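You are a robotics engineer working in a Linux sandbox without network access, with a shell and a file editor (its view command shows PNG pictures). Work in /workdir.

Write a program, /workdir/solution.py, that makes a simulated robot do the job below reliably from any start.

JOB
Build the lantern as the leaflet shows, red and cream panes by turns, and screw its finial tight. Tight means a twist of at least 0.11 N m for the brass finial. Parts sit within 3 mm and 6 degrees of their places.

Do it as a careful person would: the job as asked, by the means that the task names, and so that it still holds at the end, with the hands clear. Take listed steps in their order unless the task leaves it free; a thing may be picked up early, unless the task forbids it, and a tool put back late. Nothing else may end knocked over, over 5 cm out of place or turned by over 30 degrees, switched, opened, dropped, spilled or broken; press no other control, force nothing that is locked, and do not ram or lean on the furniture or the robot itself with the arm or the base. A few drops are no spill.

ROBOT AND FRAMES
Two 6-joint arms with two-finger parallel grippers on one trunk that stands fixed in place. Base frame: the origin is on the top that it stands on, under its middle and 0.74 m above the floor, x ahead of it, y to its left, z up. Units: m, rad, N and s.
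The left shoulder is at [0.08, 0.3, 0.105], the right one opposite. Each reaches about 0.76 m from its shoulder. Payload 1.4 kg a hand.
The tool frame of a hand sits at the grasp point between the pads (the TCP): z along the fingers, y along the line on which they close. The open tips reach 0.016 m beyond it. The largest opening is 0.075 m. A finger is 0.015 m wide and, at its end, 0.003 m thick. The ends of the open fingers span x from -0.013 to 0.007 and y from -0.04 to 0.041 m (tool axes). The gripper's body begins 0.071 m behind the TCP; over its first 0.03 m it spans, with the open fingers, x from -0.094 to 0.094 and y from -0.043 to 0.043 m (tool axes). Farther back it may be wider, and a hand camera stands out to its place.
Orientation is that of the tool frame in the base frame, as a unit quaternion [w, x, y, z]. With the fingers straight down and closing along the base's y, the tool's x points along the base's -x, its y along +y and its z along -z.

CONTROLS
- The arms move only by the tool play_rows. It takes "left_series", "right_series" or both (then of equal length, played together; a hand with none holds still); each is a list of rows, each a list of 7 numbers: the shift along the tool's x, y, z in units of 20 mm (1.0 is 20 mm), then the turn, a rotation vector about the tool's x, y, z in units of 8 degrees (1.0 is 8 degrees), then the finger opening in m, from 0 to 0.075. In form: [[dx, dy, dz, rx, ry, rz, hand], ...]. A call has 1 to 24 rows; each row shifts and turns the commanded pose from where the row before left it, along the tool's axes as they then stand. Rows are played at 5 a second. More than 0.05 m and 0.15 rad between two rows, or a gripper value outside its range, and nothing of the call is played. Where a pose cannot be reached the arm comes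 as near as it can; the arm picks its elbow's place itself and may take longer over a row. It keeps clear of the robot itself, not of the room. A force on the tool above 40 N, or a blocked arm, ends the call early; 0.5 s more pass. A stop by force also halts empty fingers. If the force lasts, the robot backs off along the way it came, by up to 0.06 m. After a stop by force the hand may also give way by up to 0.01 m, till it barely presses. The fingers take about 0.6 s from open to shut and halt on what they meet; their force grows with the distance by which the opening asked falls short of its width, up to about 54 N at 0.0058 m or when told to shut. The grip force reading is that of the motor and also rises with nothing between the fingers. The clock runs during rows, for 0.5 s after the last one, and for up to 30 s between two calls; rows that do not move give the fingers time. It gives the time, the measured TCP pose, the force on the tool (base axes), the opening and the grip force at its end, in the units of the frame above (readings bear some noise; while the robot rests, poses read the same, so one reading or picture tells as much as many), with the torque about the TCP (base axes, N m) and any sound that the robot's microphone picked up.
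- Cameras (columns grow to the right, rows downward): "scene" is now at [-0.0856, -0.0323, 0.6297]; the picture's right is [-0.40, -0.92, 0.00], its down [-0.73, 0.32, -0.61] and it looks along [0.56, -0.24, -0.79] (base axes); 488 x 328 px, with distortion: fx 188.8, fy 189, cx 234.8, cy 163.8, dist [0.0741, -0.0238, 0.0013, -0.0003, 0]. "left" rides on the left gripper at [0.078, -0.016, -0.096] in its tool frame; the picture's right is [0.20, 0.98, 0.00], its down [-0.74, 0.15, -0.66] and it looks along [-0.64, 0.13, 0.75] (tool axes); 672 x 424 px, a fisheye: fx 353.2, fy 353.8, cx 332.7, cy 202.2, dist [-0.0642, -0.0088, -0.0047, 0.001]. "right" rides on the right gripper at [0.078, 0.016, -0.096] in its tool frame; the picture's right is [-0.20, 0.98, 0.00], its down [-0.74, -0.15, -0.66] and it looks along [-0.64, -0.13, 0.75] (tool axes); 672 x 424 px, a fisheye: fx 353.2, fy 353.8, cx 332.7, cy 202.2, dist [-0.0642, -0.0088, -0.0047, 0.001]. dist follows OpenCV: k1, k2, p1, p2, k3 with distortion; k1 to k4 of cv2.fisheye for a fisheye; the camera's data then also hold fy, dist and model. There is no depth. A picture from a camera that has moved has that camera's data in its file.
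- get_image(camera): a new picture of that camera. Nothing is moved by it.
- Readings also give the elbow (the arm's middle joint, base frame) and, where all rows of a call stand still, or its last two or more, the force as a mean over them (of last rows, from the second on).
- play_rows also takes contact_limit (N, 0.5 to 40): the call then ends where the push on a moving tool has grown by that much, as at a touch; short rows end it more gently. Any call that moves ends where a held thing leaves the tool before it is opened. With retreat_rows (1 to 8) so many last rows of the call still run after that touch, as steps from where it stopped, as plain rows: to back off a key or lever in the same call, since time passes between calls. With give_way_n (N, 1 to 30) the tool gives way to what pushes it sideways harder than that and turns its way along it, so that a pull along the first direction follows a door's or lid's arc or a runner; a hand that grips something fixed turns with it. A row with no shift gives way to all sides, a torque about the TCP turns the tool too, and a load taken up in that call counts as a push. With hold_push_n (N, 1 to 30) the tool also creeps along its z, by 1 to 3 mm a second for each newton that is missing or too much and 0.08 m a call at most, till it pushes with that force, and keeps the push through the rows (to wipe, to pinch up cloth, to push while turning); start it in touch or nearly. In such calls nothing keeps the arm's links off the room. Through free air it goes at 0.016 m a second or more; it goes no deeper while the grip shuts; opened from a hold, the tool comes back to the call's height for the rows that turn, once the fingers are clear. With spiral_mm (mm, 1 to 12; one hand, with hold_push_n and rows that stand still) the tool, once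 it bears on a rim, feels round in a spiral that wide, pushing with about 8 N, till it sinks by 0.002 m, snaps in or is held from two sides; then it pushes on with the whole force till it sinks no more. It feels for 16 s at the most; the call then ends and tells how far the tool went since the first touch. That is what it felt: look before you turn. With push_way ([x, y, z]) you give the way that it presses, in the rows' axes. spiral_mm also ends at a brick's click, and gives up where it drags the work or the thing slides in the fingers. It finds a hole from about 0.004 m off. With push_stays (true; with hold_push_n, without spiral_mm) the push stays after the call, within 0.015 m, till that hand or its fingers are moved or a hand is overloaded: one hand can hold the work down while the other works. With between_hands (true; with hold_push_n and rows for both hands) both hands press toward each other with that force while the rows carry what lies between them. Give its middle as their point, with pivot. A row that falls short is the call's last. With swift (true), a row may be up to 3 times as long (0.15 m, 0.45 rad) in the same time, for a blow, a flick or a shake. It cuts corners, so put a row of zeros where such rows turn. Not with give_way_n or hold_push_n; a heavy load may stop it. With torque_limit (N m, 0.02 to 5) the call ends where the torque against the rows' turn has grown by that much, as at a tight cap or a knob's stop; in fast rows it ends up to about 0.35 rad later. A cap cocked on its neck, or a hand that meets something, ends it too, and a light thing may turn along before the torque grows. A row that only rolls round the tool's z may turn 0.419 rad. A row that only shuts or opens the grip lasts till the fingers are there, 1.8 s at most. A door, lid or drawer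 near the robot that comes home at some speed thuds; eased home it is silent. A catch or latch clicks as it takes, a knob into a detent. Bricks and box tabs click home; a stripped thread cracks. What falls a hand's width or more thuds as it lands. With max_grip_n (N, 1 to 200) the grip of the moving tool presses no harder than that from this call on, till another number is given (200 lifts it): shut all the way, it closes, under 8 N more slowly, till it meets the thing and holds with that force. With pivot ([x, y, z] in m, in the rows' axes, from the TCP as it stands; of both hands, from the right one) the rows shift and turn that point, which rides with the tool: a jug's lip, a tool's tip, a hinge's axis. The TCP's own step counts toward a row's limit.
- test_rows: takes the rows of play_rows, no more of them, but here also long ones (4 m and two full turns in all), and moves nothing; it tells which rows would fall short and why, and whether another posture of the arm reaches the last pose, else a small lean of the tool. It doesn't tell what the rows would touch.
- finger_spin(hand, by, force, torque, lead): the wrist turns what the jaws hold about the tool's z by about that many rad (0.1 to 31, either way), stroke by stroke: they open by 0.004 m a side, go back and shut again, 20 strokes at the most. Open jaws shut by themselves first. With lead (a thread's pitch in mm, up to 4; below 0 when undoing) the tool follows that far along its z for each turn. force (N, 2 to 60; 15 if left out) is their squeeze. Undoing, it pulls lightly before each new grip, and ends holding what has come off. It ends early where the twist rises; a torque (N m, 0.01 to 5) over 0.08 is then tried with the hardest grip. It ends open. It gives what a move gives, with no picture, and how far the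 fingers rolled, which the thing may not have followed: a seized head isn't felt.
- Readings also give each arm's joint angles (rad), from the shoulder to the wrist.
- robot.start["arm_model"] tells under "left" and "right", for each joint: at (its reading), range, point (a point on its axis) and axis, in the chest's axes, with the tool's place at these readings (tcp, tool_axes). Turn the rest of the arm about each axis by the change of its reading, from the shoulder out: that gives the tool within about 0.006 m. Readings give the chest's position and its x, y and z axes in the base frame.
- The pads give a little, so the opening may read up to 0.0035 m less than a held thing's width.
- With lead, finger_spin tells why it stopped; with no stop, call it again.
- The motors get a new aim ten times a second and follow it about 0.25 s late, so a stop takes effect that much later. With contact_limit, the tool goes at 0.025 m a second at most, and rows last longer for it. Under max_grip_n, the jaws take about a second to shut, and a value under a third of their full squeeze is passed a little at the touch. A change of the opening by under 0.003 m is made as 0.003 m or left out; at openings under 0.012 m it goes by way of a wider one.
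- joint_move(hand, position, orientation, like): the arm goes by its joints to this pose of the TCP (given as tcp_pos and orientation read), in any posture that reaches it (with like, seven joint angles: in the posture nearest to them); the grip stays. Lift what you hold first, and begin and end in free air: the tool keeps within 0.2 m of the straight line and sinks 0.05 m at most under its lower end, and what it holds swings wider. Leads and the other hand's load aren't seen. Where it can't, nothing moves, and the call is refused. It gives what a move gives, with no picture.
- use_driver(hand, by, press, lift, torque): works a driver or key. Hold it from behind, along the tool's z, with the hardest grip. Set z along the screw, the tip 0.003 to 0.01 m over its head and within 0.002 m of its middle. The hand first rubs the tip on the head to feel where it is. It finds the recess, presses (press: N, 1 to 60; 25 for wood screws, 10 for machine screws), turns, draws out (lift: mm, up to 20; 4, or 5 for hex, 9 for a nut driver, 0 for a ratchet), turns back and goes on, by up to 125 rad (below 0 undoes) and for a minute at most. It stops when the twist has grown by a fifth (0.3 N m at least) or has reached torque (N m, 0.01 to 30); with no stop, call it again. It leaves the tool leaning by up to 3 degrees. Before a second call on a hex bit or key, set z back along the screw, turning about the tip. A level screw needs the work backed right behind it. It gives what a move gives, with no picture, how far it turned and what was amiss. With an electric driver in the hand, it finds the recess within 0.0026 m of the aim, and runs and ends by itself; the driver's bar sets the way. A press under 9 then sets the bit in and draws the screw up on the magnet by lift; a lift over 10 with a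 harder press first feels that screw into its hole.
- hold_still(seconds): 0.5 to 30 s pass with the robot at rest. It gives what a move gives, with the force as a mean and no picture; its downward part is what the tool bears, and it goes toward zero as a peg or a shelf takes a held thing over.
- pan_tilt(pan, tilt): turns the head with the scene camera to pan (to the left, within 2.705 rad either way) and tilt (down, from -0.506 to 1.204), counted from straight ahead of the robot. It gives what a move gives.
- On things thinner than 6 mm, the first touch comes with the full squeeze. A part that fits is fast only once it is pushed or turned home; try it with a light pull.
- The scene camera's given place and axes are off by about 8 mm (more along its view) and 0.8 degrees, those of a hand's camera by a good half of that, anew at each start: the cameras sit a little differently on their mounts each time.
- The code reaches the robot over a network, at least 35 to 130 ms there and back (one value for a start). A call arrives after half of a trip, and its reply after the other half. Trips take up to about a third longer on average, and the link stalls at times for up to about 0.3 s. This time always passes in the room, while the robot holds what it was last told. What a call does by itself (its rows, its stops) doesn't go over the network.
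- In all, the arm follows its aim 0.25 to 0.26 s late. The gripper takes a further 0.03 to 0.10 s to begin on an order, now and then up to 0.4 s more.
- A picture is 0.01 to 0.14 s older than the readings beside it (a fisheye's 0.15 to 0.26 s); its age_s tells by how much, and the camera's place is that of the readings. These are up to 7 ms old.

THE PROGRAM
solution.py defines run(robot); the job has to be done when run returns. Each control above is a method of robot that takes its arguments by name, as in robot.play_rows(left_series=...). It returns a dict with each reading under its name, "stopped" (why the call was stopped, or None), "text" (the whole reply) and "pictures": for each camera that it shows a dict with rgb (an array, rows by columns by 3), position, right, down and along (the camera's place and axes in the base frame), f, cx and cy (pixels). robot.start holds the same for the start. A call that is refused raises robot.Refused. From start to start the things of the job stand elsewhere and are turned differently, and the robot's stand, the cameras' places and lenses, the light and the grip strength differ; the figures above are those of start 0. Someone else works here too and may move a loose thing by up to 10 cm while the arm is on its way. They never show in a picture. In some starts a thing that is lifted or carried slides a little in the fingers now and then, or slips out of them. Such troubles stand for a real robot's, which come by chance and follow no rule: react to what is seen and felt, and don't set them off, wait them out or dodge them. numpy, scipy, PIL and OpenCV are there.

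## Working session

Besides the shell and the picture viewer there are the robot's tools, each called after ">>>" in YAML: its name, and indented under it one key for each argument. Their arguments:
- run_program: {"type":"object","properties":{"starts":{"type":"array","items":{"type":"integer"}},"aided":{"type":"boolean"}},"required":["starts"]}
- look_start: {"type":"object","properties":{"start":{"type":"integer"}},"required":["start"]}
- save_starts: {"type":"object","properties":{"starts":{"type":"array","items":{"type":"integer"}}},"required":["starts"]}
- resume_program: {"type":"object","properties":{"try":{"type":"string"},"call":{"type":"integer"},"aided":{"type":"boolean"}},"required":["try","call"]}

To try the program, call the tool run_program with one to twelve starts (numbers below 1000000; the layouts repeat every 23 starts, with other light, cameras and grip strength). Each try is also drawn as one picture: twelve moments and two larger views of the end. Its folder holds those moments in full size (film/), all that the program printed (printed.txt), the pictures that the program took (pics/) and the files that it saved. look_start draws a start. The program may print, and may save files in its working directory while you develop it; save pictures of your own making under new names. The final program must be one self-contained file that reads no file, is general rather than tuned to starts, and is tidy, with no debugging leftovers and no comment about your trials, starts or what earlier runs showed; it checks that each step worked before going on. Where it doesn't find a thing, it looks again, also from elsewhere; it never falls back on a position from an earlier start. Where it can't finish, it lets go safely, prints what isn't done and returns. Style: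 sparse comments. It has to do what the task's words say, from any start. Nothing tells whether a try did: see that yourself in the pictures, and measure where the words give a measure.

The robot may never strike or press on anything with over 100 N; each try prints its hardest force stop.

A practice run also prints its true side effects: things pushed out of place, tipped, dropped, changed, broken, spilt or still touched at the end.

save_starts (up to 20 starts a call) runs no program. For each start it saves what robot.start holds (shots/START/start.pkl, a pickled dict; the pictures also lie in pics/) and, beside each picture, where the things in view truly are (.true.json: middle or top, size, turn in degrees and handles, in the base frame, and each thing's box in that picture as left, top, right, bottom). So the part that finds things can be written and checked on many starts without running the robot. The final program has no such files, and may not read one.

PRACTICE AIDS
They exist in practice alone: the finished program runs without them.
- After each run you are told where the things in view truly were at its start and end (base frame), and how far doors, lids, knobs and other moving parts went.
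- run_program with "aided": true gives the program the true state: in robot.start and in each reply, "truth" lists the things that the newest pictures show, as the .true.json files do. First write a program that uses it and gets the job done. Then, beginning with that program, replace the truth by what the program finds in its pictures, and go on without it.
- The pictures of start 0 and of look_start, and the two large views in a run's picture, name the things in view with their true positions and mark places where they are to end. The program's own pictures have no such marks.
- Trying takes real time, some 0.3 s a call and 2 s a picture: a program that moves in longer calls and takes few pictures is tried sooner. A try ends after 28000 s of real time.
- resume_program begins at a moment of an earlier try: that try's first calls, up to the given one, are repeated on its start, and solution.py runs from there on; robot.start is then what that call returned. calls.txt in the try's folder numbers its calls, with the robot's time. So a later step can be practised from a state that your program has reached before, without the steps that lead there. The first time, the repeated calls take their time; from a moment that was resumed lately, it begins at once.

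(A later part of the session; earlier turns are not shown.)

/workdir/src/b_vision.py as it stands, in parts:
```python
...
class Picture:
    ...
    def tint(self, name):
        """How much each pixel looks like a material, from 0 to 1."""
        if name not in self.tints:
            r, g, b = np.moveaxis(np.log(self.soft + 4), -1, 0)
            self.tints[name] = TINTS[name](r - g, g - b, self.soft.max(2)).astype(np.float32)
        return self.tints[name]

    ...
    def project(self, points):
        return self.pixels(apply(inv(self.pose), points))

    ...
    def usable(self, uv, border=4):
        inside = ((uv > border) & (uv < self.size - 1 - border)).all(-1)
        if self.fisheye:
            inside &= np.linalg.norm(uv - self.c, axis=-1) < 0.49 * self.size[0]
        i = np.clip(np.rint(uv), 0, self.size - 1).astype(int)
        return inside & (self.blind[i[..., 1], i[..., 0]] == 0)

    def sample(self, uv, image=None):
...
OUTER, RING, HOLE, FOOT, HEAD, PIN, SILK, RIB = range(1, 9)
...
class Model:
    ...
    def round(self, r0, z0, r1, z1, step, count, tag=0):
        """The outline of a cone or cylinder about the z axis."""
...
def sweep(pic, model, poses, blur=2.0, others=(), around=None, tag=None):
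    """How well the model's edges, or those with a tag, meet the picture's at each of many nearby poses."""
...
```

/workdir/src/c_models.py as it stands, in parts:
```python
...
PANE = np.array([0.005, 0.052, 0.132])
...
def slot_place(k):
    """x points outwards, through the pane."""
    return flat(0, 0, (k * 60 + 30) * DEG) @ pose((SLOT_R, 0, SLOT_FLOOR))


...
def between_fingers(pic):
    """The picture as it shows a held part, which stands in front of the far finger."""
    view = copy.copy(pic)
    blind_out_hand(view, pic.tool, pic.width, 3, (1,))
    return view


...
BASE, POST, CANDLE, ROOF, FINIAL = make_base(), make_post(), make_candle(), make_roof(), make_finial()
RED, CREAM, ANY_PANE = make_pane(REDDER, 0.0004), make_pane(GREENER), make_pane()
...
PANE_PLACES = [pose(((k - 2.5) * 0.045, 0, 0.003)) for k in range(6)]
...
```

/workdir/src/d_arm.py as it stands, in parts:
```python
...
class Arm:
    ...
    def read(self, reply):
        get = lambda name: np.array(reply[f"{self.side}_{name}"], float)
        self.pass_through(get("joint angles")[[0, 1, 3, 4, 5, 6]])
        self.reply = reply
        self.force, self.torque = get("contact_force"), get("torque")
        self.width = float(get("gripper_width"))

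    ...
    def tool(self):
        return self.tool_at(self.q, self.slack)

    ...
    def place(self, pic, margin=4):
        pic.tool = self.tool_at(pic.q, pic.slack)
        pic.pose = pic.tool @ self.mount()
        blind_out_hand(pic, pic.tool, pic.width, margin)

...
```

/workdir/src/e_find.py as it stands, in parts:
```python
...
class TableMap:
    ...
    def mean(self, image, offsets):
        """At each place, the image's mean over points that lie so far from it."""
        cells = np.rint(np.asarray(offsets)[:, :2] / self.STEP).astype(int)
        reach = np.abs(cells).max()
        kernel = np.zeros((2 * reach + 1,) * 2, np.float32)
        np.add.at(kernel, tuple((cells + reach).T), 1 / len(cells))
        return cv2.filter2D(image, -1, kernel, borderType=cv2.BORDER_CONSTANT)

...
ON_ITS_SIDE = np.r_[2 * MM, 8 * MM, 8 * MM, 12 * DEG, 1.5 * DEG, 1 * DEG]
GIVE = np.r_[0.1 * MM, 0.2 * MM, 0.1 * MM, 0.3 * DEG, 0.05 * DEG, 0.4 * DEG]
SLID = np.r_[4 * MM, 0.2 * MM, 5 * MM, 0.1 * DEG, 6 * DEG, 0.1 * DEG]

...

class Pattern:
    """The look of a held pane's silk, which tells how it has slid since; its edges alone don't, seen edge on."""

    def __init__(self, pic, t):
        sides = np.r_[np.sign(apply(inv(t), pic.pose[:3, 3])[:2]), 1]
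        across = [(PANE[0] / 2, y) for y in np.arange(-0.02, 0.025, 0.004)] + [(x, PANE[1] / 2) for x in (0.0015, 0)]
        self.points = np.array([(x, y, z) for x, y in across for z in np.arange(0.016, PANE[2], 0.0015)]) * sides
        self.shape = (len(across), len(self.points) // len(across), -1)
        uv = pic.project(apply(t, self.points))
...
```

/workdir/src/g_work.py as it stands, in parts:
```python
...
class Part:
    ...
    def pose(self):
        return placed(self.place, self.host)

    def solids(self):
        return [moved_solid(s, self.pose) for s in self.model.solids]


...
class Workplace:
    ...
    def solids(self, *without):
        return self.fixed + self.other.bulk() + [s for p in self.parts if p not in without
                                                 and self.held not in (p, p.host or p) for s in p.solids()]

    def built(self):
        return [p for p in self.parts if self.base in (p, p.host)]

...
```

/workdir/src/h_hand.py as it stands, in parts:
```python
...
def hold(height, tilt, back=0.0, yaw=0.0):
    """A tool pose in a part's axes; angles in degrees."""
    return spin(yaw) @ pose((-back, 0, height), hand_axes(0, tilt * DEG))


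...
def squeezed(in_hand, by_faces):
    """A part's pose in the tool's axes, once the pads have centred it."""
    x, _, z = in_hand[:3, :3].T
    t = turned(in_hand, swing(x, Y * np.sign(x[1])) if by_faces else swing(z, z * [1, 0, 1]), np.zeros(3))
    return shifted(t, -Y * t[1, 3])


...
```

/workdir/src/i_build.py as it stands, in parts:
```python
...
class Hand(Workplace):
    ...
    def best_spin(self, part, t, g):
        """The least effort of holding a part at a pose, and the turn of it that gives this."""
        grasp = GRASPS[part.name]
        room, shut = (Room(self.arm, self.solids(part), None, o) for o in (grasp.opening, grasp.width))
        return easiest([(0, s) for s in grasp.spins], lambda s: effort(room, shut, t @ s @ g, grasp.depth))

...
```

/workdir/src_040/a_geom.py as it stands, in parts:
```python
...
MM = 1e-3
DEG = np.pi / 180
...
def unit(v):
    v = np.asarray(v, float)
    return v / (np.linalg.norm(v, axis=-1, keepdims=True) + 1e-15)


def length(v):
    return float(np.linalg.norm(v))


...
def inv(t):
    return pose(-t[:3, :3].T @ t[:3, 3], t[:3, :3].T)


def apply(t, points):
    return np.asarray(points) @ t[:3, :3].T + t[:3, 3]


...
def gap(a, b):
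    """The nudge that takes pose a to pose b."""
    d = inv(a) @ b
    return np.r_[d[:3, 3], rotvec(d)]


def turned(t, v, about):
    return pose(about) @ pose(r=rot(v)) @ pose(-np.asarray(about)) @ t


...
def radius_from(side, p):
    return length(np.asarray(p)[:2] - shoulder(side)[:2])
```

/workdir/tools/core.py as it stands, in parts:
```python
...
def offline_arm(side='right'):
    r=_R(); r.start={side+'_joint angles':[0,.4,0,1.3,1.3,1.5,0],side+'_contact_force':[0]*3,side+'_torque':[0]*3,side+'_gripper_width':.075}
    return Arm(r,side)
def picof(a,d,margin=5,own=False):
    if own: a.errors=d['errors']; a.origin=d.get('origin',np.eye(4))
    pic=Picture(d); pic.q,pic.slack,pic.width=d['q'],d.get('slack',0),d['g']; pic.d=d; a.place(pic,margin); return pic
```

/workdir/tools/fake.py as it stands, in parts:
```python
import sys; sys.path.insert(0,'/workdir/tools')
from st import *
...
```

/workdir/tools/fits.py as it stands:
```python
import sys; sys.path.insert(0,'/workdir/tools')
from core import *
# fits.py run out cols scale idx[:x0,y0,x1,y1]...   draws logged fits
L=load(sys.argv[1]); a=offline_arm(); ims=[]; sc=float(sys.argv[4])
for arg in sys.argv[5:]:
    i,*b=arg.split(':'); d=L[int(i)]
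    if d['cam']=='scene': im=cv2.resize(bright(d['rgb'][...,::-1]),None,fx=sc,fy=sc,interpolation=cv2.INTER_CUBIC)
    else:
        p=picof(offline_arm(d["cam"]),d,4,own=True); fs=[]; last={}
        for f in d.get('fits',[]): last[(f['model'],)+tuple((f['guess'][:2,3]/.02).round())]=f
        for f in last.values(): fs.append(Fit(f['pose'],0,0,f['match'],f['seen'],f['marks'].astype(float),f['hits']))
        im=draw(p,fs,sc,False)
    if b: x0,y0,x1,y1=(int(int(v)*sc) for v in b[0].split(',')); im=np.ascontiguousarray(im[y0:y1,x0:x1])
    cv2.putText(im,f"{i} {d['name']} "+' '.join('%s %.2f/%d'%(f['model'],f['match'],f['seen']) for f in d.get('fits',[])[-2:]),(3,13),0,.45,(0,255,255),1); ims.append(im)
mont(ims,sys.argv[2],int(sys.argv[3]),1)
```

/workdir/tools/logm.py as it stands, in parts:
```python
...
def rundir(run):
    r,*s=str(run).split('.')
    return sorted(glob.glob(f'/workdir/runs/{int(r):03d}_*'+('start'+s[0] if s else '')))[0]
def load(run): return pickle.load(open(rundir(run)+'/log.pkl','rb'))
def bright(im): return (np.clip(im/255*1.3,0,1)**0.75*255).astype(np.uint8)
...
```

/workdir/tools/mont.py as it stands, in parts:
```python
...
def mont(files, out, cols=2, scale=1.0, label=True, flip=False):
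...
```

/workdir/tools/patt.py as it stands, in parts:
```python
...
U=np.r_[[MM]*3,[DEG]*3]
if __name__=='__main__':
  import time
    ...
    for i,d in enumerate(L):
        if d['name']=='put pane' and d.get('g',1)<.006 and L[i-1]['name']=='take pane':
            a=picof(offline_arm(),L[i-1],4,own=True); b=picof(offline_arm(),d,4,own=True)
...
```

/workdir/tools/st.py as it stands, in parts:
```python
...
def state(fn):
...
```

View /workdir/view/a.png

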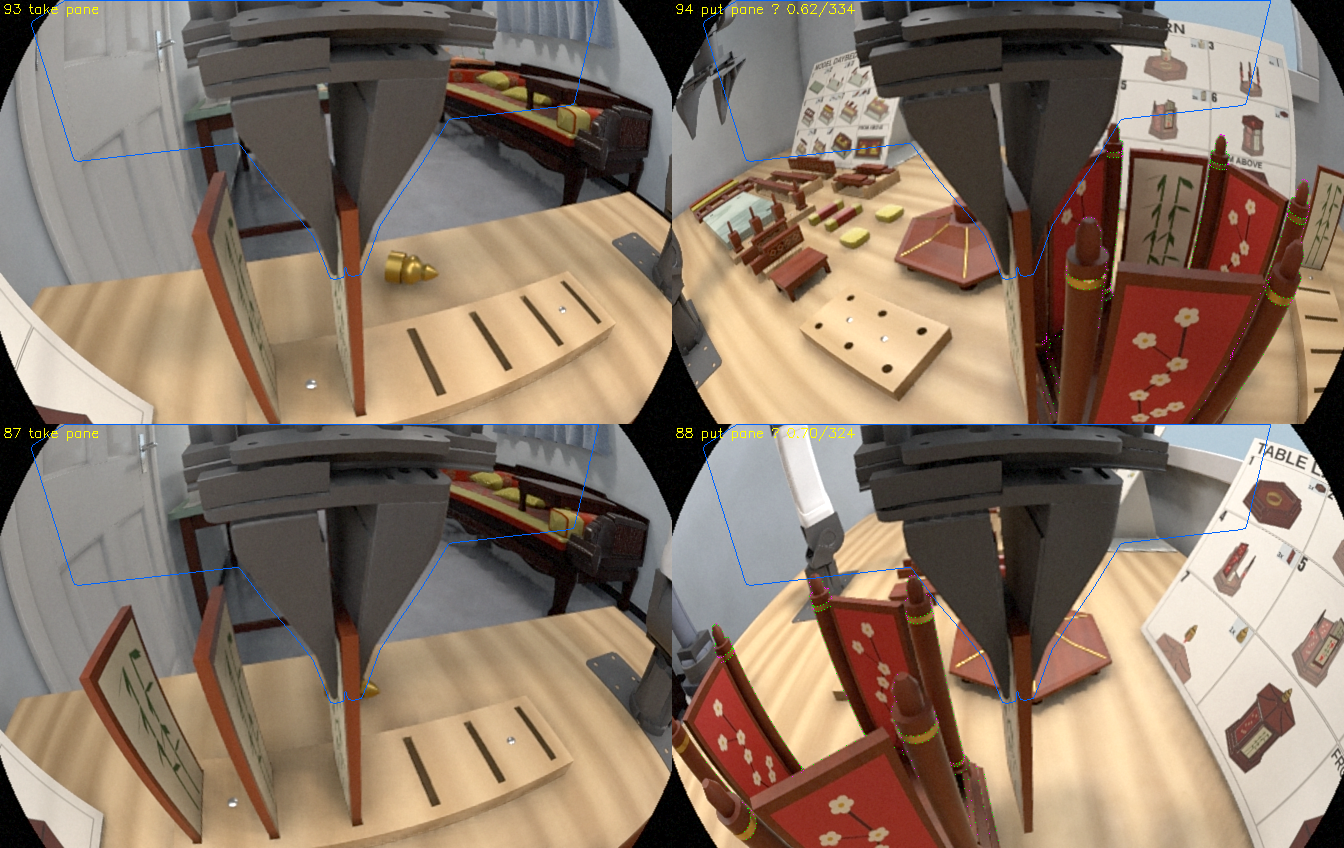

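```bash
cd /workdir && cat > tools/patt2.py <<'E'
import sys; sys.path.insert(0,'/workdir/tools')
from st import *
import re
def pairs(run):
    L=load(run); out=[]
    for i,d in enumerate(L):
        if d['name']=='take pane' and d.get('g',1)<.006:
            w=None
            out.append((i,[]))
        elif out and d['name']=='put pane' and d.get('g',1)<.006: out[-1][1].append(i)
    return L,out
def truth_pose(L,i,guess):
    pass
def ref_pose(L,i):
    a=picof(offline_arm(),L[i],4,own=True)
    f=L[i-1]['fits'][-1]
    if f['model'] in('RED','CREAM'): t=f['pose']
    else: t=min((f['pose']@p for p in PANE_PLACES),key=lambda t:length((t-a.tool)[:2,3]))
    if L[i]['fits'] and L[i]['fits'][-1]['model'] in('RED','CREAM'): return a,L[i]['fits'][-1]['guess']
    return a,a.tool@squeezed(inv(a.tool)@t,True)
def strip(pic,t):
    sides=np.r_[np.sign(apply(inv(t),pic.pose[:3,3])[:2]),1]
    across=[(PANE[0]/2,y) for y in np.arange(-.03,.0261,.002)]+[(x,PANE[1]/2) for x in np.arange(.002,-.0036,-.0005)]
    pts=np.array([[(x,y,z) for x,y in across] for z in np.arange(.14,-.008,-.001)])*sides
    uv=pic.project(apply(t,pts)); im=bright(pic.sample(uv,pic.rgb)[...,::-1]); im[~between_fingers(pic).usable(uv)]//=2
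    return cv2.resize(im,None,fx=2,fy=2.5,interpolation=cv2.INTER_CUBIC)
if __name__=='__main__':
    ims=[]
    for run in sys.argv[1:]:
        L,P=pairs(run)
        for i,js in P:
            a,t=ref_pose(L,i); ih=inv(a.tool)@t
            for j in [i]+js[:2]:
                b=picof(offline_arm(),L[j],4,own=True); im=strip(b,b.tool@ih); cv2.putText(im,str(j),(2,12),0,.45,(0,255,255),1); ims.append(im)
    mont(ims,'/workdir/view/a.png',18,1)
E
python3 tools/patt2.py 041.17 041.2
```

```text
(no output)
```

View /workdir/view/a.png

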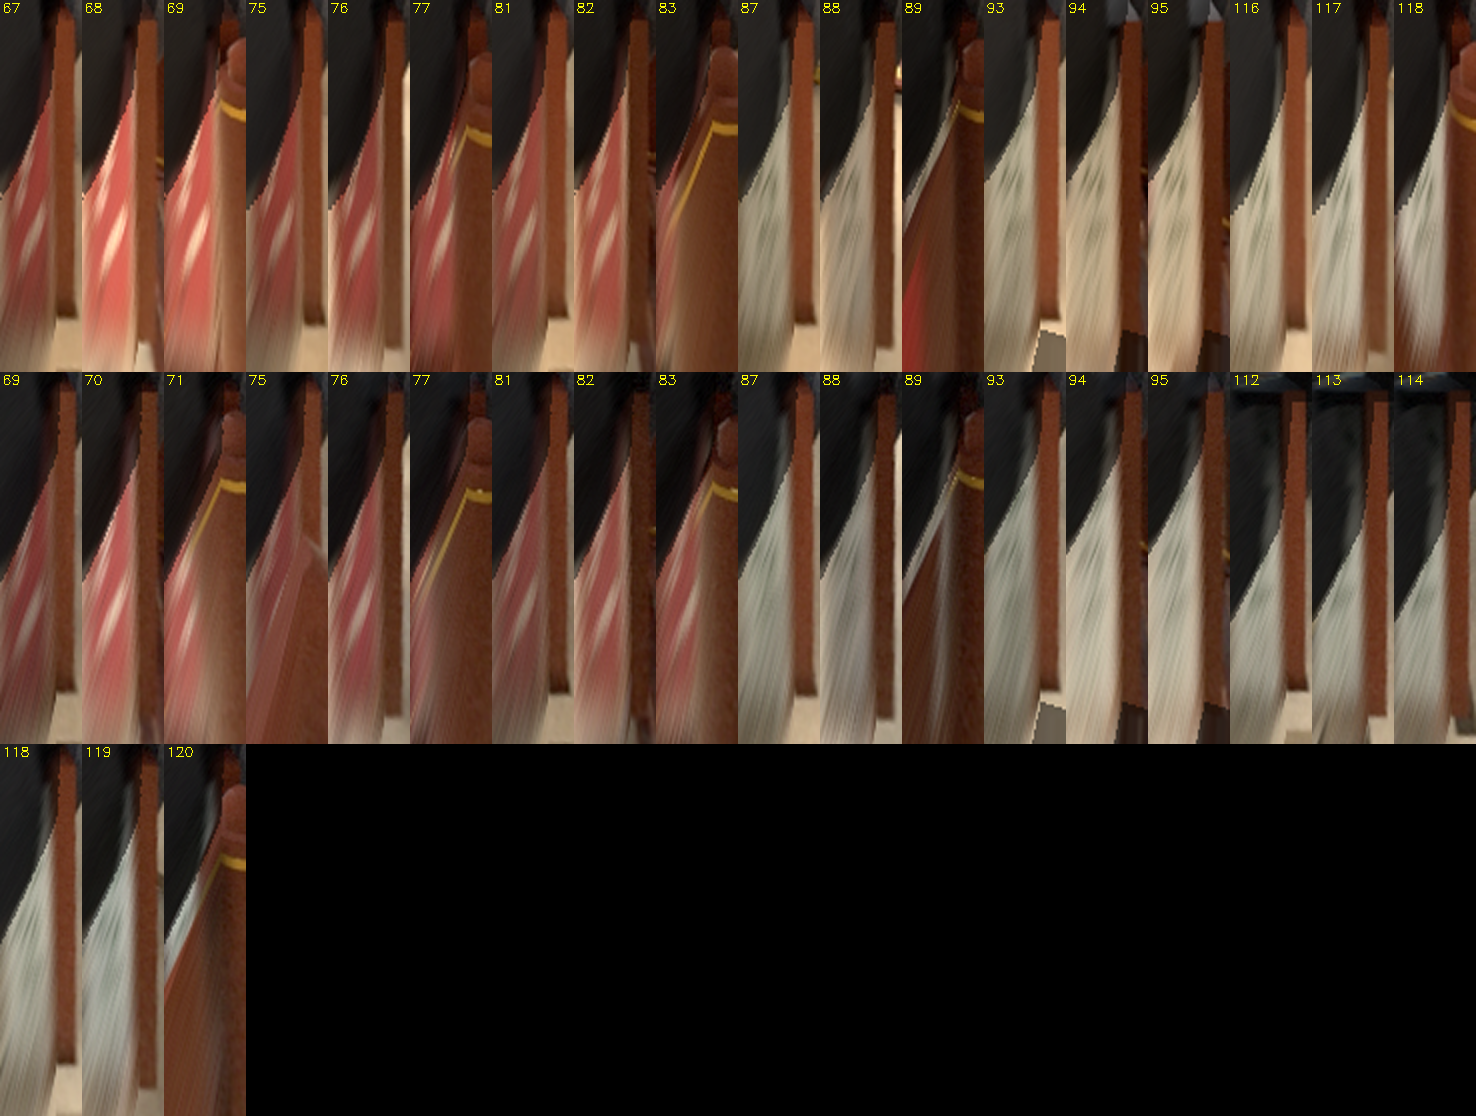

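```bash
cd /workdir && cat > tools/ends.py <<'E'
import sys; sys.path.insert(0,'/workdir/tools')
from patt2 import *
def ends(pic,t,others=()):
    side=np.sign(apply(inv(t),pic.pose[:3,3])[1]); out=[]
    for z,way in((PANE[2],1),(0,-1)):
        line=np.array([[(x,side*PANE[1]/2,z+way*dz) for x in(-.0012,-.0004,.0004,.0012)] for dz in (0,-.001)])
        uv=pic.project(apply(t,line)); step=unit((uv[0]-uv[1]).mean(0)); s=np.arange(-30,12.1,.5)
        g=uv[0][None]+s[:,None,None]*step; ok=pic.usable(g,2).all(1)
        v=np.log(pic.sample(g).mean(1)+8); r=np.linalg.norm(v[6:]-v[:-6],axis=1)*ok[6:]*ok[:-6]; s=s[3:-3]
        pk=[k for k in range(1,len(r)-1) if r[k]>=r[k-1] and r[k]>r[k+1] and r[k]>.17 and ok[k+7] ]
        out.append(' '.join('%+.1f:%.2f'%(s[k],r[k]) for k in pk[:3])+(' |lim%+.0f'%s[ok[6:]].max() if not ok.all() and ok[6:].any() else ''))
    return out
if __name__=='__main__':
  for run in sys.argv[1:]:
    L,P=pairs(run); print(run)
    for i,js in P:
        a,t=ref_pose(L,i); ih=inv(a.tool)@t
        for j in [i]+js[:1]:
            b=between_fingers(picof(offline_arm(),L[j],4,own=True)); e=ends(b,b.tool@ih)
            print('  %3d tilt%3.0f  %-36s %s'%(j,np.arccos(-ih[2,2])/DEG,*e))
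E
python3 tools/ends.py 041.17 041.2 040.2 040.15; ls runs | tail -22 | tr '\n' ' '
```

```text
041.17
   67 tilt 15  +1.5:0.23 +7.5:0.19 +10.0:0.19       -14.0:0.41 -9.0:2.34 +5.0:0.75 |lim+8
   68 tilt 15  +0.5:0.63                            -2.5:1.08 +3.0:0.24 |lim+8
   75 tilt 10  -0.5:0.26 +6.5:0.25                  -12.5:0.32 -6.5:2.21 +7.5:0.72
   76 tilt 10  +0.0:0.81 +6.0:0.23 +8.5:0.23        -0.5:1.50
   81 tilt 15  +0.5:0.18 +6.0:0.20                  -13.0:0.41 -9.0:2.19 +5.0:0.66 |lim+6
   82 tilt 15  +0.5:0.77                            -2.0:0.73 +3.5:0.19 +6.0:0.18 |lim+6
   87 tilt 15  -1.5:0.49 +8.5:0.34                  -14.0:0.41 -11.0:0.24 -7.5:2.37 |lim+10
   88 tilt 15  -1.5:1.11 +7.5:0.19 +9.0:0.18        -1.0:1.69 |lim+10
   93 tilt 20  +0.5:1.01                            -13.0:0.44 -9.5:2.50 |lim-6
   94 tilt 20  -0.5:1.09                             |lim-6
  116 tilt 10  -5.5:0.39 +3.0:0.25 +7.5:0.19        -9.0:0.31 -5.5:2.26 +8.5:0.58
  117 tilt 10  -6.0:0.59 +3.0:0.40 +8.0:0.18        +0.5:1.20
041.2
   69 tilt 15  +1.5:0.57 +6.0:0.21                  -13.5:0.42 -9.0:2.18 +5.5:0.75
   70 tilt 15  +1.0:1.06 +9.5:0.25                  -2.0:0.38
   75 tilt 15  +0.0:0.41 +6.0:0.19 +7.5:0.20        
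   76 tilt 15  +0.0:0.60                            -2.0:1.58
   81 tilt 15  -8.0:0.19 +0.0:0.18 +1.5:0.17        -25.0:0.18 -12.5:0.50 -8.5:2.56
   82 tilt 15  -15.5:0.19 +0.0:0.96 +7.0:0.32       -22.5:0.26 -4.5:0.22 -1.5:0.24
   87 tilt 15  -2.0:0.22 +7.0:0.25 +10.0:0.22       -14.0:0.30 -7.5:2.24 +6.5:0.69
   88 tilt 15  -25.0:0.17 -2.5:0.92 +2.0:0.18       -22.0:0.20 -6.0:0.18 -1.0:1.92
   93 tilt 20  +0.5:0.58 +5.0:0.26                  -13.5:0.46 -10.0:2.54 |lim-6
   94 tilt 20  +1.0:0.50                             |lim-6
  112 tilt 20   |lim-20                             -19.0:0.44 -13.5:2.62 +3.0:0.58
  113 tilt 20   |lim-20                             -3.0:1.76
  118 tilt 16  +0.0:0.40 +8.5:0.31                  -17.0:0.19 -12.5:0.44 -9.0:2.40 |lim+8
  119 tilt 16  -0.5:0.56 +6.5:0.26                  -1.5:1.35 |lim+8
040.2
040.15
033_start0 034_start11 034_start2 034_start3 034_start5 034_start7 034_start8 035_start2 036_start8 037_start8 038_start8 039_start8 040_start14 040_start15 040_start16 040_start17 040_start2 040_start24 040_start27 040_start3 041_start17 041_start2 
```

```bash
cd /workdir && cat > /tmp/e2.py <<'E'
import sys; sys.path.insert(0,'/workdir/tools')
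from ends import *
for run in sys.argv[1:]:
    L=load(run); print(run); ih=None; n=0
    for j,d in enumerate(L):
        if d['name']=='take pane':
            b=picof(offline_arm(),d,4,own=True); f=d['fits'][-1]; last=(b,f['pose']); n=0
        fs=[f for f in d.get('fits',[]) if f['model'] in('RED','CREAM')]
        if d['name']=='put pane' and d['g']<.006 and fs:
            b=between_fingers(picof(offline_arm(),d,4,own=True))
            if n==0: ih=inv(b.tool)@fs[0]['guess']
            n+=1
            if n>2: continue
            c=apply(b.tool@ih,Z*.066); T=[t for t in d['truth'] if 'pane' in t['name'] and length(t['centre']-c)<.03]; T=min(T,key=lambda t:length(t['centre']-c)) if T else None
            print('  %3d %d tilt%3.0f  %-36s %-36s'%(j,n,np.arccos(-ih[2,2])/DEG,*ends(b,b.tool@ih)),T and ((T['centre']-c)/MM).round(),T and T['tilt'])
E
python3 /tmp/e2.py 040.2 040.15 040.17 040.3 040.27 | awk '$2!=2'
```

```text
040.2
   66 1 tilt 15  +0.5:0.27                             |lim+0                              [-12.  -9.   0.] 0
   71 1 tilt 15  +0.5:0.49 +8.0:0.18                  -17.0:0.17 -2.0:1.60 |lim+0          [-14.  -7.  -1.] 0
   76 1 tilt 15  -5.0:0.19 +2.5:0.19 +5.5:0.17        -27.0:0.19 -24.0:0.20 -13.5:0.31 |lim-2 [-14. -13.  -8.] 6Traceback (most recent call last):
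  File "/tmp/e2.py", line 9, in <module>
    if d['name']=='put pane' and d['g']<.006 and fs:
                                 ~^^^^^
KeyError: 'g'
```

```bash
cd /workdir && sed -i "s/d\['g'\]<.006 and fs/d.get('g',1)<.006 and fs/" /tmp/e2.py; python3 /tmp/e2.py 040.15 040.17 040.3 040.27 040.14| awk '$2!=2'; python3 tools/fits.py 040.2 /workdir/view/a.png 3 2 71:230,130,450,424 76:230,130,450,424 77:230,130,450,424
```

```text
040.15
   66 1 tilt 19  +0.0:0.47                            +5.0:1.61 |lim+6                     [-13.   5.  -0.] 2
   73 1 tilt 10  +0.0:0.35                            -1.0:0.69                            [-12.   5.  -0.] 0
   78 1 tilt 14                                       -1.5:1.20                            [-11.   6.  -0.] 1
   83 1 tilt 15  -1.5:0.20                            +0.0:0.22 |lim+9                     [-12.   5.  -0.] 1
   88 1 tilt 20  -1.0:0.22                             |lim-2                              [-11.   6.  -0.] 0
   93 1 tilt 20  -8.0:0.89 +10.0:0.21                  |lim-4                              [-10.   6.  -4.] 0
040.17
   79 1 tilt 15  +0.0:0.20                             |lim-4                              [-0. -3.  0.] 0
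   84 1 tilt  9  -12.5:0.55 -6.5:0.23                 +5.5:1.46                            [-2. -8. -1.] 0
040.3
   66 1 tilt 15  +2.0:0.20 +5.5:0.19                  -1.5:0.67 |lim+2                     [ 8.  1. -0.] 0
   71 1 tilt 10  -18.5:0.18 -7.5:0.17 +1.5:0.32       -26.0:0.27 -1.0:1.68                 [ 9.  1. -0.] 0
   76 1 tilt 10  -22.5:0.21 -4.0:0.32 -1.0:0.26       -6.0:0.23 -1.5:0.69 +8.5:0.27        [ 8. -0.  0.] 1
   81 1 tilt 15  -15.0:0.25 -5.0:0.20 +1.0:0.45       -2.5:1.82 |lim+4                     [ 9.  2. -0.] 0
   86 1 tilt 15  -0.5:0.83 +6.5:0.25                  -26.5:0.20 -1.5:0.37 +4.5:0.23 |lim+6 [ 7.  1. -1.] 0
   91 1 tilt 20  +0.5:0.63 +5.0:0.25 +9.5:0.27         |lim-9                              [ 8.  1. -1.] 0
040.27
   66 1 tilt 15  +1.5:0.22                            -0.5:0.31 |lim+3                     [-14.  -1.   0.] 0
   71 1 tilt 15  +1.5:0.41                            -2.5:1.40 |lim+0                     [-14.  -1.   1.] 0
   76 1 tilt 15  +0.0:0.25                            -1.0:0.91 |lim+4                     [-15.  -2.   0.] 1
   81 1 tilt 20  +0.0:0.29                             |lim-8                              [-15.   0.   0.] 0
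   86 1 tilt 20  +0.5:0.67                             |lim-5                              [-14.  -1.   1.] 1
   91 1 tilt 20   |lim-28                             +0.0:1.73                            [-14.   1.   1.] 1
   96 1 tilt 20  -2.5:0.47                             |lim-6                              [-15.   0.  -1.] 1
040.14
   84 1 tilt 14                                        |lim-4                              [6. 2. 1.] 0
   89 1 tilt 10  +1.0:0.53                            -2.5:1.55 |lim+10                    [6. 2. 0.] 0
   94 1 tilt  9  -1.0:0.18                            -1.5:0.29 +5.5:0.28 |lim+8           [ 7.  1. -1.] 1
   99 1 tilt 15  +0.5:0.29 +7.5:0.18                   |lim-8                              [ 6.  4. -0.] 0
  104 1 tilt 15  -0.5:0.47                             |lim-7                              [5. 3. 1.] 0
  109 1 tilt 20  +1.0:0.49                             |lim-16                             [6. 2. 0.] 0
```

View /workdir/view/a.png

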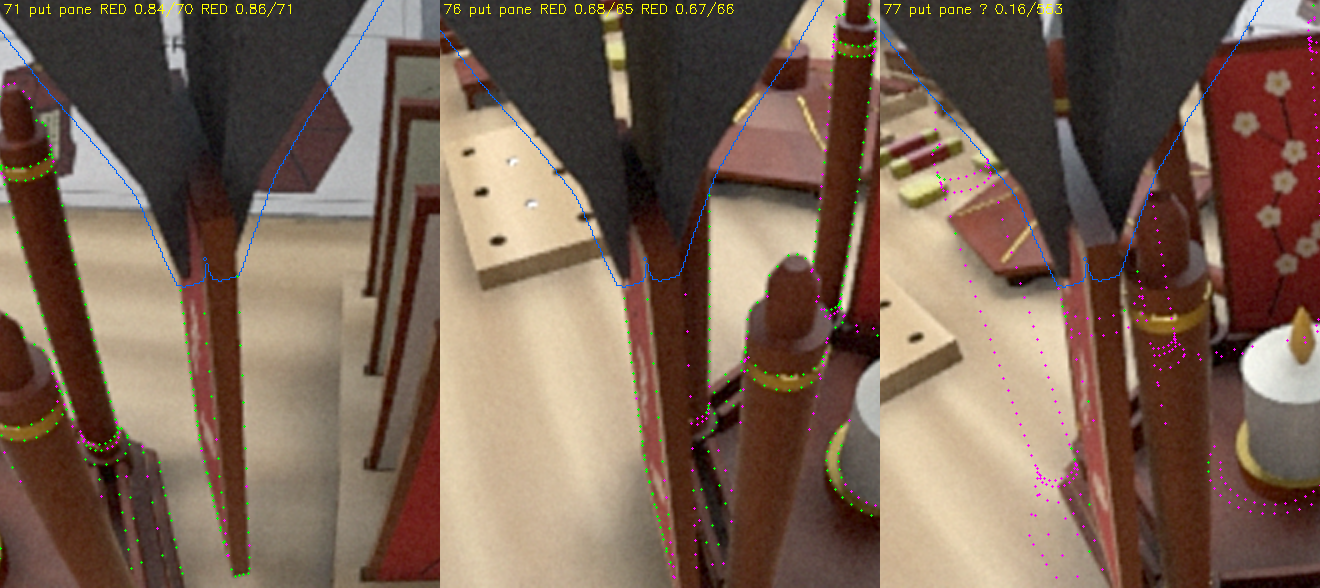

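```bash
cd /workdir && ls -la --time-style=full-iso runs/040_start3 runs/040_start14 | awk '{print $7,$9}' | cut -c1-8,19- | grep -E "state|log.pkl" | sort | awk 'NR%3==1' | tr '\n' ' '; cat > /tmp/v.py <<'E'
import sys; sys.path.insert(0,'/workdir/tools')
from st import *
for run in ('041.2','041.17','040.15','040.27'):
    L=load(run); d=[d for d in L if d['name']=='put pane'][0]; p=picof(offline_arm(),d,4,own=True); print(run,p.f,p.c)
    for h in (.106,.110,.114,.122):
        print(h,[int(p.project(apply(p.tool@inv(hold(h,t,.016-t*.0005,90)),[0,-.026,0]))[1]) for t in (0,5,10,15,20,25)],[int(p.project(apply(p.tool@inv(hold(h,t,.016,90)),[0,-.026,0]))[1]) for t in (0,5,10,15,20,25)])
E
python3 /tmp/v.py; grep -h "TAKE pane" runs/04[01]*/trace.txt | awk '{for(i=1;i<=NF;i++) if($i=="tilt") printf "%s ",$(i+1)}'
```

```text
06:09:24 state_c42.pkl 06:10:57 state_c108.pkl 06:12:27 state_c175.pkl 06:13:48 state_c194.pkl 06:15:08 state_c279.pkl 06:16:30 state_c311.pkl 06:18:15 state_c393.pkl 06:19:37 state_c433.pkl 06:21:38 state_c509.pkl 06:23:19 state_c561.pkl 06:25:05 state_c623.pkl 06:27:24 state_c659.pkl 06:33:57 state_c849.pkl 06:59:12 log.pkl 041.2 [353.2 353.8] [332.7 202.2]
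0.106 [69, 52, 35, 19, 3, -12] [69, 56, 43, 30, 17, 5]
0.11 [67, 50, 33, 16, 0, -15] [67, 53, 40, 27, 14, 1]
0.114 [65, 47, 30, 13, -2, -19] [65, 51, 37, 24, 11, -1]
0.122 [61, 43, 25, 8, -8, -25] [61, 47, 32, 18, 5, -8]
041.17 [353.2 353.8] [332.7 202.2]
0.106 [66, 50, 33, 17, 1, -13] [66, 53, 40, 28, 15, 3]
0.11 [64, 47, 31, 14, -1, -17] [64, 51, 38, 25, 12, 0]
0.114 [62, 45, 28, 11, -4, -20] [62, 49, 35, 22, 9, -3]
0.122 [58, 41, 24, 6, -10, -26] [58, 44, 30, 17, 3, -9]
040.15 [353.2 353.8] [332.7 202.2]
0.106 [80, 64, 48, 33, 18, 3] [80, 68, 55, 43, 31, 20]
0.11 [78, 62, 46, 30, 14, 0] [78, 65, 53, 40, 28, 16]
0.114 [76, 59, 43, 27, 11, -3] [76, 63, 50, 37, 25, 12]
0.122 [72, 55, 38, 21, 5, -10] [72, 58, 45, 31, 18, 5]
040.27 [353.2 353.8] [332.7 202.2]
0.106 [73, 56, 40, 24, 9, -5] [73, 60, 47, 35, 23, 11]
0.11 [71, 54, 38, 21, 6, -9] [71, 57, 45, 32, 19, 7]
0.114 [69, 52, 35, 19, 3, -12] [69, 55, 42, 29, 16, 4]
0.122 [65, 47, 30, 13, -2, -18] [65, 51, 37, 23, 10, -2]
15 10 10 15 15 20 20 10 15 15 20 20 15 10 15 15 15 15 15 10 15 15 20 20 15 15 15 20 20 20 20 15 10 10 15 15 20 15 10 15 15 20 10 15 15 15 15 20 20 15 
```

```bash
cd /workdir && cp -r src src_041 && python3 - <<'E'
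import re
def sub(fn,a,b,n=1):
    s=open(fn).read(); assert s.count(a)>=1,(fn,a); open(fn,'w').write(s.replace(a,b) if n==0 else s.replace(a,b,n))
s=open('src/e_find.py').read()
s=s[:s.index('class Pattern:')]+'''def near_side(pic, t):
    return np.sign(apply(inv(t), pic.pose[:3, 3])[1])


def foot_shift(pic, t):
    """How far to the camera's side a held pane's foot is seen against the table, or None; it is seen edge on."""
    steps = np.arange(-0.016, 0.016, 0.00025)
    uv = pic.project(apply(t, [[(x, near_side(pic, t) * (PANE[1] / 2 + u), 0) for x in (-MM, 0, MM)] for u in steps]))
    uv = uv[:np.r_[pic.usable(uv, 1).all(1), False].argmin()]
    beyond = np.flatnonzero(pic.sample(uv, pic.tint("wood")).mean(1) < 0.5) if len(uv) > 2 else []
    if not len(beyond):
        return None
    first = max(beyond[0] - 4, 0)
    return steps[first + np.gradient(pic.sample(uv)[..., 1].mean(1))[first:first + 14].argmax()]


def pane_has_slid(pic, t, over_table):
    """Whether the top or the foot of a held pane's near edge is seen out of its place."""
    edge, drops = Y * near_side(pic, t) * PANE[1] / 2, np.arange(-0.003, 0.012, 0.0002)
    uv = pic.project(apply(t, [[edge + (x, 0, PANE[2] - d) for x in (-MM, 0, MM)] for d in drops]))
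    tones = np.log(pic.sample(uv).mean(1) + 8)
    steps = np.linalg.norm(tones[6:] - tones[:-6], axis=1) * pic.usable(uv[:-6]).all(1)
    if steps.max() > 0.4 and drops[steps.argmax() + 3] > 0.003:
        return True
    if not over_table:
        return False
    shift = foot_shift(pic, t)
    return pic.usable(pic.project(apply(t, edge)), 5) if shift is None else abs(shift) > 0.0022


def stance(pics, post, others):
    """The pose of a post that may lean in its socket, or None where it isn't there."""
    leans = np.array([(a, b, 0) for a in range(-11, 12) for b in range(-11, 12)]) * DEG
    poses = np.array([post @ turned(np.eye(4), v, 0.012 * Z) for v in leans])
    scores = [sweep(pic, POST, poses, 3.0, others, post, HEAD) for pic in pics]
    scores = [s for s in scores if s.any()]
    if not scores:
        return post
    score = np.mean(scores, 0) - 0.5 * np.linalg.norm(leans, axis=1)
    return poses[score.argmax()] if score.max() > 0.15 else None
'''
open('src/e_find.py','w').write(s)
sub('src/e_find.py','GIVE = np.r_[0.1 * MM, 0.2 * MM, 0.1 * MM, 0.3 * DEG, 0.05 * DEG, 0.4 * DEG]\n','')
E
cat > /tmp/e3.py <<'E'
import sys; sys.path.insert(0,'/workdir/tools')
from patt2 import *
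for run in sys.argv[1:]:
    L=load(run); out=[]; n=0
    for j,d in enumerate(L):
        if d['name']=='take pane':
            n=0
            if d['g']<.006: a,t=ref_pose(L,j); ih=inv(a.tool)@t
        fs=[f for f in d.get('fits',[]) if f['model'] in('RED','CREAM')]
        if d['name']=='put pane' and d.get('g',1)<.006:
            b=between_fingers(picof(offline_arm(),d,4,own=True))
            if n==0 and fs: ih=inv(b.tool)@fs[0]['guess']
            n+=1
            if n>2: continue
            u=foot_shift(b,b.tool@ih); 
            if n==1: out.append('%d:%s%s%s'%(j,'-' if u is None else '%+.1f'%(u/MM),'F'*int(pane_has_slid(b,b.tool@ih,True)),'T'*int(pane_has_slid(b,b.tool@ih,False))))
            elif pane_has_slid(b,b.tool@ih,False): out.append('(%d T)'%j)
    print(run,*out)
E
python3 /tmp/e3.py 041.2 041.17 040.2 040.15 040.17 040.3 040.27 040.14 040.24 034.11 034.2 034.3 034.5 034.7 034.8
cat > /tmp/e4.py <<'E'
import sys; sys.path.insert(0,'/workdir/tools')
from st import *
for run,st,idx in (('041.2',1220,range(122,128)),('041.17',688,range(99,110)),('041.17',761,range(119,130))):
    L=load(run); w=state(rundir(run)+'/state_c%d.pkl'%st); w.held=None; w.arm.q=L[idx[0]]['q']
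    pics=[picof(offline_arm(),L[i],4,own=True) for i in idx]; out=[]
    for p in w.posts:
        leans = np.array([(a, b, 0) for a in range(-11, 12) for b in range(-11, 12)]) * DEG
        poses = np.array([p.pose @ turned(np.eye(4), v, 0.012 * Z) for v in leans]); oth=[s for q in w.built() if q is not p for s in q.solids()]
        sc=[sweep(pic,POST,poses,3.0,oth,p.pose,HEAD) for pic in pics]; sc=[s for s in sc if s.any()]; m=np.mean(sc,0)
        T=[t for i in idx for t in L[i]['truth'] if t['name']=='lantern post' and length(t['centre']-apply(p.pose,Z*.073))<.03]
        out.append('%d %s %.2f/%.2f true %s'%(len(sc),(leans[m.argmax()][:2]/DEG).round(),m.max(),m[len(m)//2],T[0]['tilt'] if T else None))
    print(run,' | '.join(out))
E
python3 /tmp/e4.py
```

```text
041.2 70:-F (71 T) 76:-1.0 (77 T) 82:-F (83 T) 88:-0.5 (89 T) 94:- 113:-1.5 119:-1.0 (120 T)
041.17 68:-1.5 (69 T) 76:-0.2 82:-F (83 T) 88:-0.2 (89 T) 94:- 117:+0.3 (118 T)
040.2 66:- (67 T) 71:-1.0 (72 T) 76:- (77 T)
040.15 66:+3.8F 73:-F 78:-0.7 (79 T) 83:-12.7F 88:-12.7F (89 T) 93:-16.0FT
040.17 79:- 84:+4.0FT
040.3 66:-F (67 T) 71:-0.5 76:-F 81:-1.7 (82 T) 86:-F 91:- (92 T)
040.27 66:-F (67 T) 71:-1.2 76:-F (77 T) 81:-13.2F (82 T) 86:-14.2F (87 T) 91:-12.7F 96:-12.7F (97 T)
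040.14 84:- (85 T) 89:-1.5 94:-F 99:-13.0F (100 T) 104:-16.0F (105 T) 109:-12.7F (110 T)
040.24 79:-F (80 T) 84:-0.5 89:-F (90 T) 94:+0.5 (95 T) 99:- (100 T) 104:-14.5F (105 T)
034.11 66:- (67 T) 71:-1.7 (72 T) 76:-F 81:-0.7 86:- (87 T) 91:- (92 T)
034.2 66:- (67 T) 71:-3.5F (72 T) 76:- (77 T) 81:- (82 T) 86:- (87 T)
034.3 66:- 71:-3.0F (72 T) 76:- (77 T) 81:-14.7F (82 T) 86:-14.2F (87 T) 91:- (92 T)
034.5 66:- (67 T) 71:-2.7F (72 T) 76:-F (77 T) 81:-13.7F (82 T) 86:-13.0F 91:- (92 T)
034.7 66:- (67 T) 71:-2.5F (72 T) 76:- 81:-12.7F (82 T) 86:-14.2F 91:- (92 T)
034.8
041.2 5 [0. 0.] 0.28/0.28 true 0 | 5 [-5.  7.] 0.30/-0.03 true 8 | 5 [1. 0.] 0.37/0.27 true 0 | 5 [0. 0.] 0.28/0.28 true 0 | 5 [1. 0.] 0.21/0.18 true 0 | 5 [0. 0.] 0.27/0.27 true 0
041.17 3 [4. 7.] 0.35/0.00 true 8 | 5 [11. 10.] 0.10/0.04 true None | 4 [-11.   0.] 0.16/-0.00 true 8 | 4 [0. 0.] 0.36/0.36 true 0 | 4 [0. 0.] 0.33/0.33 true 0 | 7 [0. 0.] 0.31/0.31 true 0
041.17 1 [4. 7.] 0.61/0.05 true 8 | 1 [  0. -11.] 0.35/-0.05 true None | 3 [-4.  7.] 0.22/0.00 true 8 | 3 [0. 0.] 0.20/0.20 true 0 | 4 [0. 0.] 0.32/0.32 true 1 | 2 [0. 0.] 0.38/0.38 true 0
```

```bash
cd /workdir && cat > /tmp/e5.py <<'E'
import sys; sys.path.insert(0,'/workdir/tools')
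from patt2 import *
ims=[]
for run in sys.argv[1:]:
    L=load(run); n=0
    for j,d in enumerate(L):
        if d['name']=='take pane':
            n=0
            if d['g']<.006: a,t=ref_pose(L,j); ih=inv(a.tool)@t
        fs=[f for f in d.get('fits',[]) if f['model'] in('RED','CREAM')]
        if d['name']=='put pane' and d.get('g',1)<.006:
            b=between_fingers(picof(offline_arm(),d,4,own=True))
            if n==0 and fs: ih=inv(b.tool)@fs[0]['guess']
            n+=1
            if n>1: continue
            t=b.tool@ih; s=np.sign(apply(inv(t),b.pose[:3,3]))
            g=np.array([[(s[0]*x,s[1]*(.026+u),0) for x in np.arange(.01,-.0101,-.0002)] for u in np.arange(-.024,.0121,.0002)])
            uv=b.project(apply(t,g)); im=bright(b.sample(uv,b.rgb)[...,::-1]); im[~b.usable(uv,0)]=0
            for x in(37,62): im[::6,x]=(0,255,0)
            im[120,::6]=(0,255,0); cv2.putText(im,'%s %d'%(run[1:],j),(2,12),0,.4,(0,255,255),1); ims.append(im)
mont(ims,'/workdir/view/a.png',13,1)
E
python3 /tmp/e5.py 041.2 041.17 040.15 040.3 040.27 040.14 040.24 034.3
```

```text
(no output)
```

View /workdir/view/a.png

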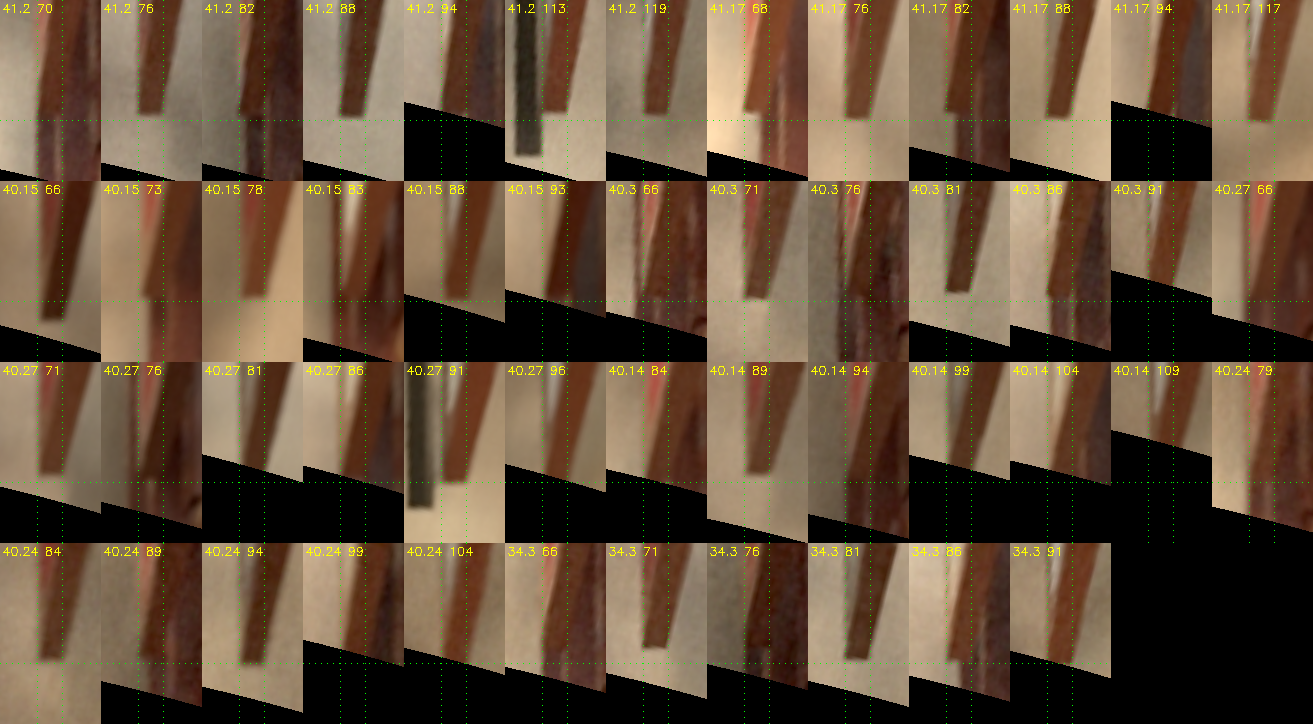

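```bash
cd /workdir && python3 - <<'E'
def sub(fn,a,b,n=1):
    s=open(fn).read(); assert s.count(a)>=1,(fn,a); open(fn,'w').write(s.replace(a,b) if n==0 else s.replace(a,b,n))
s=open('src/e_find.py').read()
s=s[:s.index('def near_side')]+'''def near_edge(pic, t):
    """The way from a pane's middle to its edge on the camera's side, in its own axes."""
    return Y * np.sign(apply(inv(t), pic.pose[:3, 3])[1])


def foot_shift(pic, t):
    """How far towards the camera a held pane's foot is seen against the table, or None."""
    steps, near = np.arange(-0.016, 0.016, 0.00025), near_edge(pic, t)
    uv = pic.project(apply(t, [[near * (PANE[1] / 2 + u) + X * x * MM for x in range(-2, 3)] for u in steps]))
    uv = uv[:np.r_[pic.usable(uv, 1).all(1), False].argmin()]
    beyond = np.flatnonzero(pic.sample(uv, pic.tint("wood")).max(1) < 0.5) if len(uv) > 2 else []
    if not len(beyond):
        return None
    first = max(beyond[0] - 6, 0)
    return steps[first + np.gradient(pic.sample(uv)[..., 1].min(1))[first:first + 14].argmax()]


def pane_has_slid(pic, t):
    """The camera sees a held pane edge on, so only the ends of its near edge tell."""
    edge, drops = near_edge(pic, t) * PANE[1] / 2, np.arange(-0.003, 0.012, 0.0002)
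    uv = pic.project(apply(t, [[edge + (x, 0, PANE[2] - d) for x in (-MM, 0, MM)] for d in drops]))
    tones = np.log(pic.sample(uv).mean(1) + 8)
    steps = np.linalg.norm(tones[6:] - tones[:-6], axis=1) * pic.usable(uv[:-6]).all(1)
    if steps.max() > 0.4 and drops[steps.argmax() + 3] > 0.003:
        return True
    shift = foot_shift(pic, t)
    return bool(pic.usable(pic.project(apply(t, edge)), 5)) if shift is None else abs(shift) > 0.0024


def stands_straight(pics, post, others):
    """Whether a post's head is seen over its socket."""
    leans = np.array([(a, b, 0) for a in range(-11, 12) for b in range(-11, 12)]) * DEG
    poses = np.array([post @ turned(np.eye(4), v, 0.012 * Z) for v in leans])
    scores = [s for s in (sweep(pic, POST, poses, 3.0, others, post, HEAD) for pic in pics) if s.any()]
    if not scores:
        return True
    score = np.mean(scores, 0) - 0.5 * np.linalg.norm(leans, axis=1)
    return score.max() > 0.08 and length(leans[score.argmax()]) < 2.5 * DEG
'''
open('src/e_find.py','w').write(s)
E
sed -i "s/,'F'\*int(pane_has_slid(b,b.tool@ih,True)),'T'\*int(pane_has_slid(b,b.tool@ih,False))/,'F'*int(pane_has_slid(b,b.tool@ih)),''/; /elif pane_has_slid/d" /tmp/e3.py; python3 /tmp/e3.py 041.2 041.17 040.2 040.15 040.17 040.3 040.27 040.14 040.24
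cat > /tmp/e6.py <<'E'
import sys,glob; sys.path.insert(0,'/workdir/tools')
from st import *
for run in ('041.2','041.17'):
    for fn in sorted(glob.glob(rundir(run)+'/state_c*.pkl'),key=lambda f:int(f.split('_c')[-1][:-4])):
        w=state(fn); n=sum(p.host is w.base for p in w.panes)
        if w.held or not all(p.host is w.base for p in w.posts) or n==6: continue
        w.arm.q=np.array([0,.4,1.3,1.3,1.5,0])
        part=[p for p in w.panes if p.host is w.rack and p.model is (RED if n<3 else CREAM)][0]
        seats=[s for s in sorted([slot_place(k) for k in range(n//3,6,2)],key=lambda t:-radius_from('right',(w.base.pose@t)[:3,3])) if not any(p.host is w.base and length(gap(p.place,s)[:3])<.01 for p in w.panes)]
        T=w.base.pose@seats[0]
        print(run,n,['%d:%.1f+%.1f'%(t,w.best_spin(part,part.pose,g)[0],w.best_spin(part,T,g)[0]) for t in (0,5,10,15,20) for g in [hold(.114,t,.016-t*.0005,90)]])
E
python3 /tmp/e6.py
```

```text
041.2 70:-F 76:-1.0 82:-F 88:-0.5 94:- 113:-1.5 119:-1.2
041.17 68:-F 76:-0.2 82:-F 88:-0.2 94:- 117:+0.3
040.2 66:- 71:-1.2 76:-
040.15 66:+4.0F 73:-F 78:-0.5 83:-F 88:- 93:-F
040.17 79:- 84:+3.8F
040.3 66:-F 71:-0.5 76:-F 81:-1.7 86:-F 91:-
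040.27 66:-F 71:-1.5 76:-F 81:- 86:- 91:+0.5 96:-
040.14 84:- 89:-1.5 94:-F 99:- 104:- 109:-
040.24 79:-F 84:-0.5 89:-F 94:+0.5 99:- 104:-
041.2 0 ['0:0.8+inf', '5:0.8+2.9', '10:0.6+1.3', '15:0.5+0.8', '20:4.0+0.6']
041.2 1 ['0:0.8+inf', '5:0.5+2.2', '10:0.5+0.8', '15:0.4+0.3', '20:4.6+0.3']
041.2 2 ['0:0.9+inf', '5:0.6+2.7', '10:0.5+1.2', '15:0.8+0.5', '20:6.6+0.4']
041.2 3 ['0:0.6+inf', '5:0.6+3.8', '10:0.9+1.3', '15:0.7+0.9', '20:3.7+0.6']
041.2 4 ['0:2.0+inf', '5:2.5+2.4', '10:1.3+0.7', '15:1.5+0.3', '20:1.0+0.3']
041.2 5 ['0:inf+inf', '5:inf+2.6', '10:inf+1.1', '15:inf+0.5', '20:inf+0.4']
041.17 0 ['0:0.9+inf', '5:1.0+3.0', '10:1.1+1.0', '15:0.8+0.5', '20:1.2+0.5']
041.17 1 ['0:0.4+inf', '5:0.4+1.8', '10:0.4+0.7', '15:0.7+0.3', '20:2.0+0.3']
041.17 2 ['0:0.3+inf', '5:0.3+2.2', '10:0.4+0.9', '15:0.4+0.4', '20:0.4+0.5']
041.17 3 ['0:0.4+inf', '5:0.4+2.1', '10:0.4+1.1', '15:0.5+0.5', '20:0.5+0.5']
041.17 4 ['0:0.8+inf', '5:0.5+1.8', '10:0.9+0.7', '15:1.2+0.3', '20:0.5+0.3']
041.17 5 ['0:1.9+inf', '5:2.9+2.1', '10:3.0+0.9', '15:3.5+0.4', '20:5.1+0.4']
```

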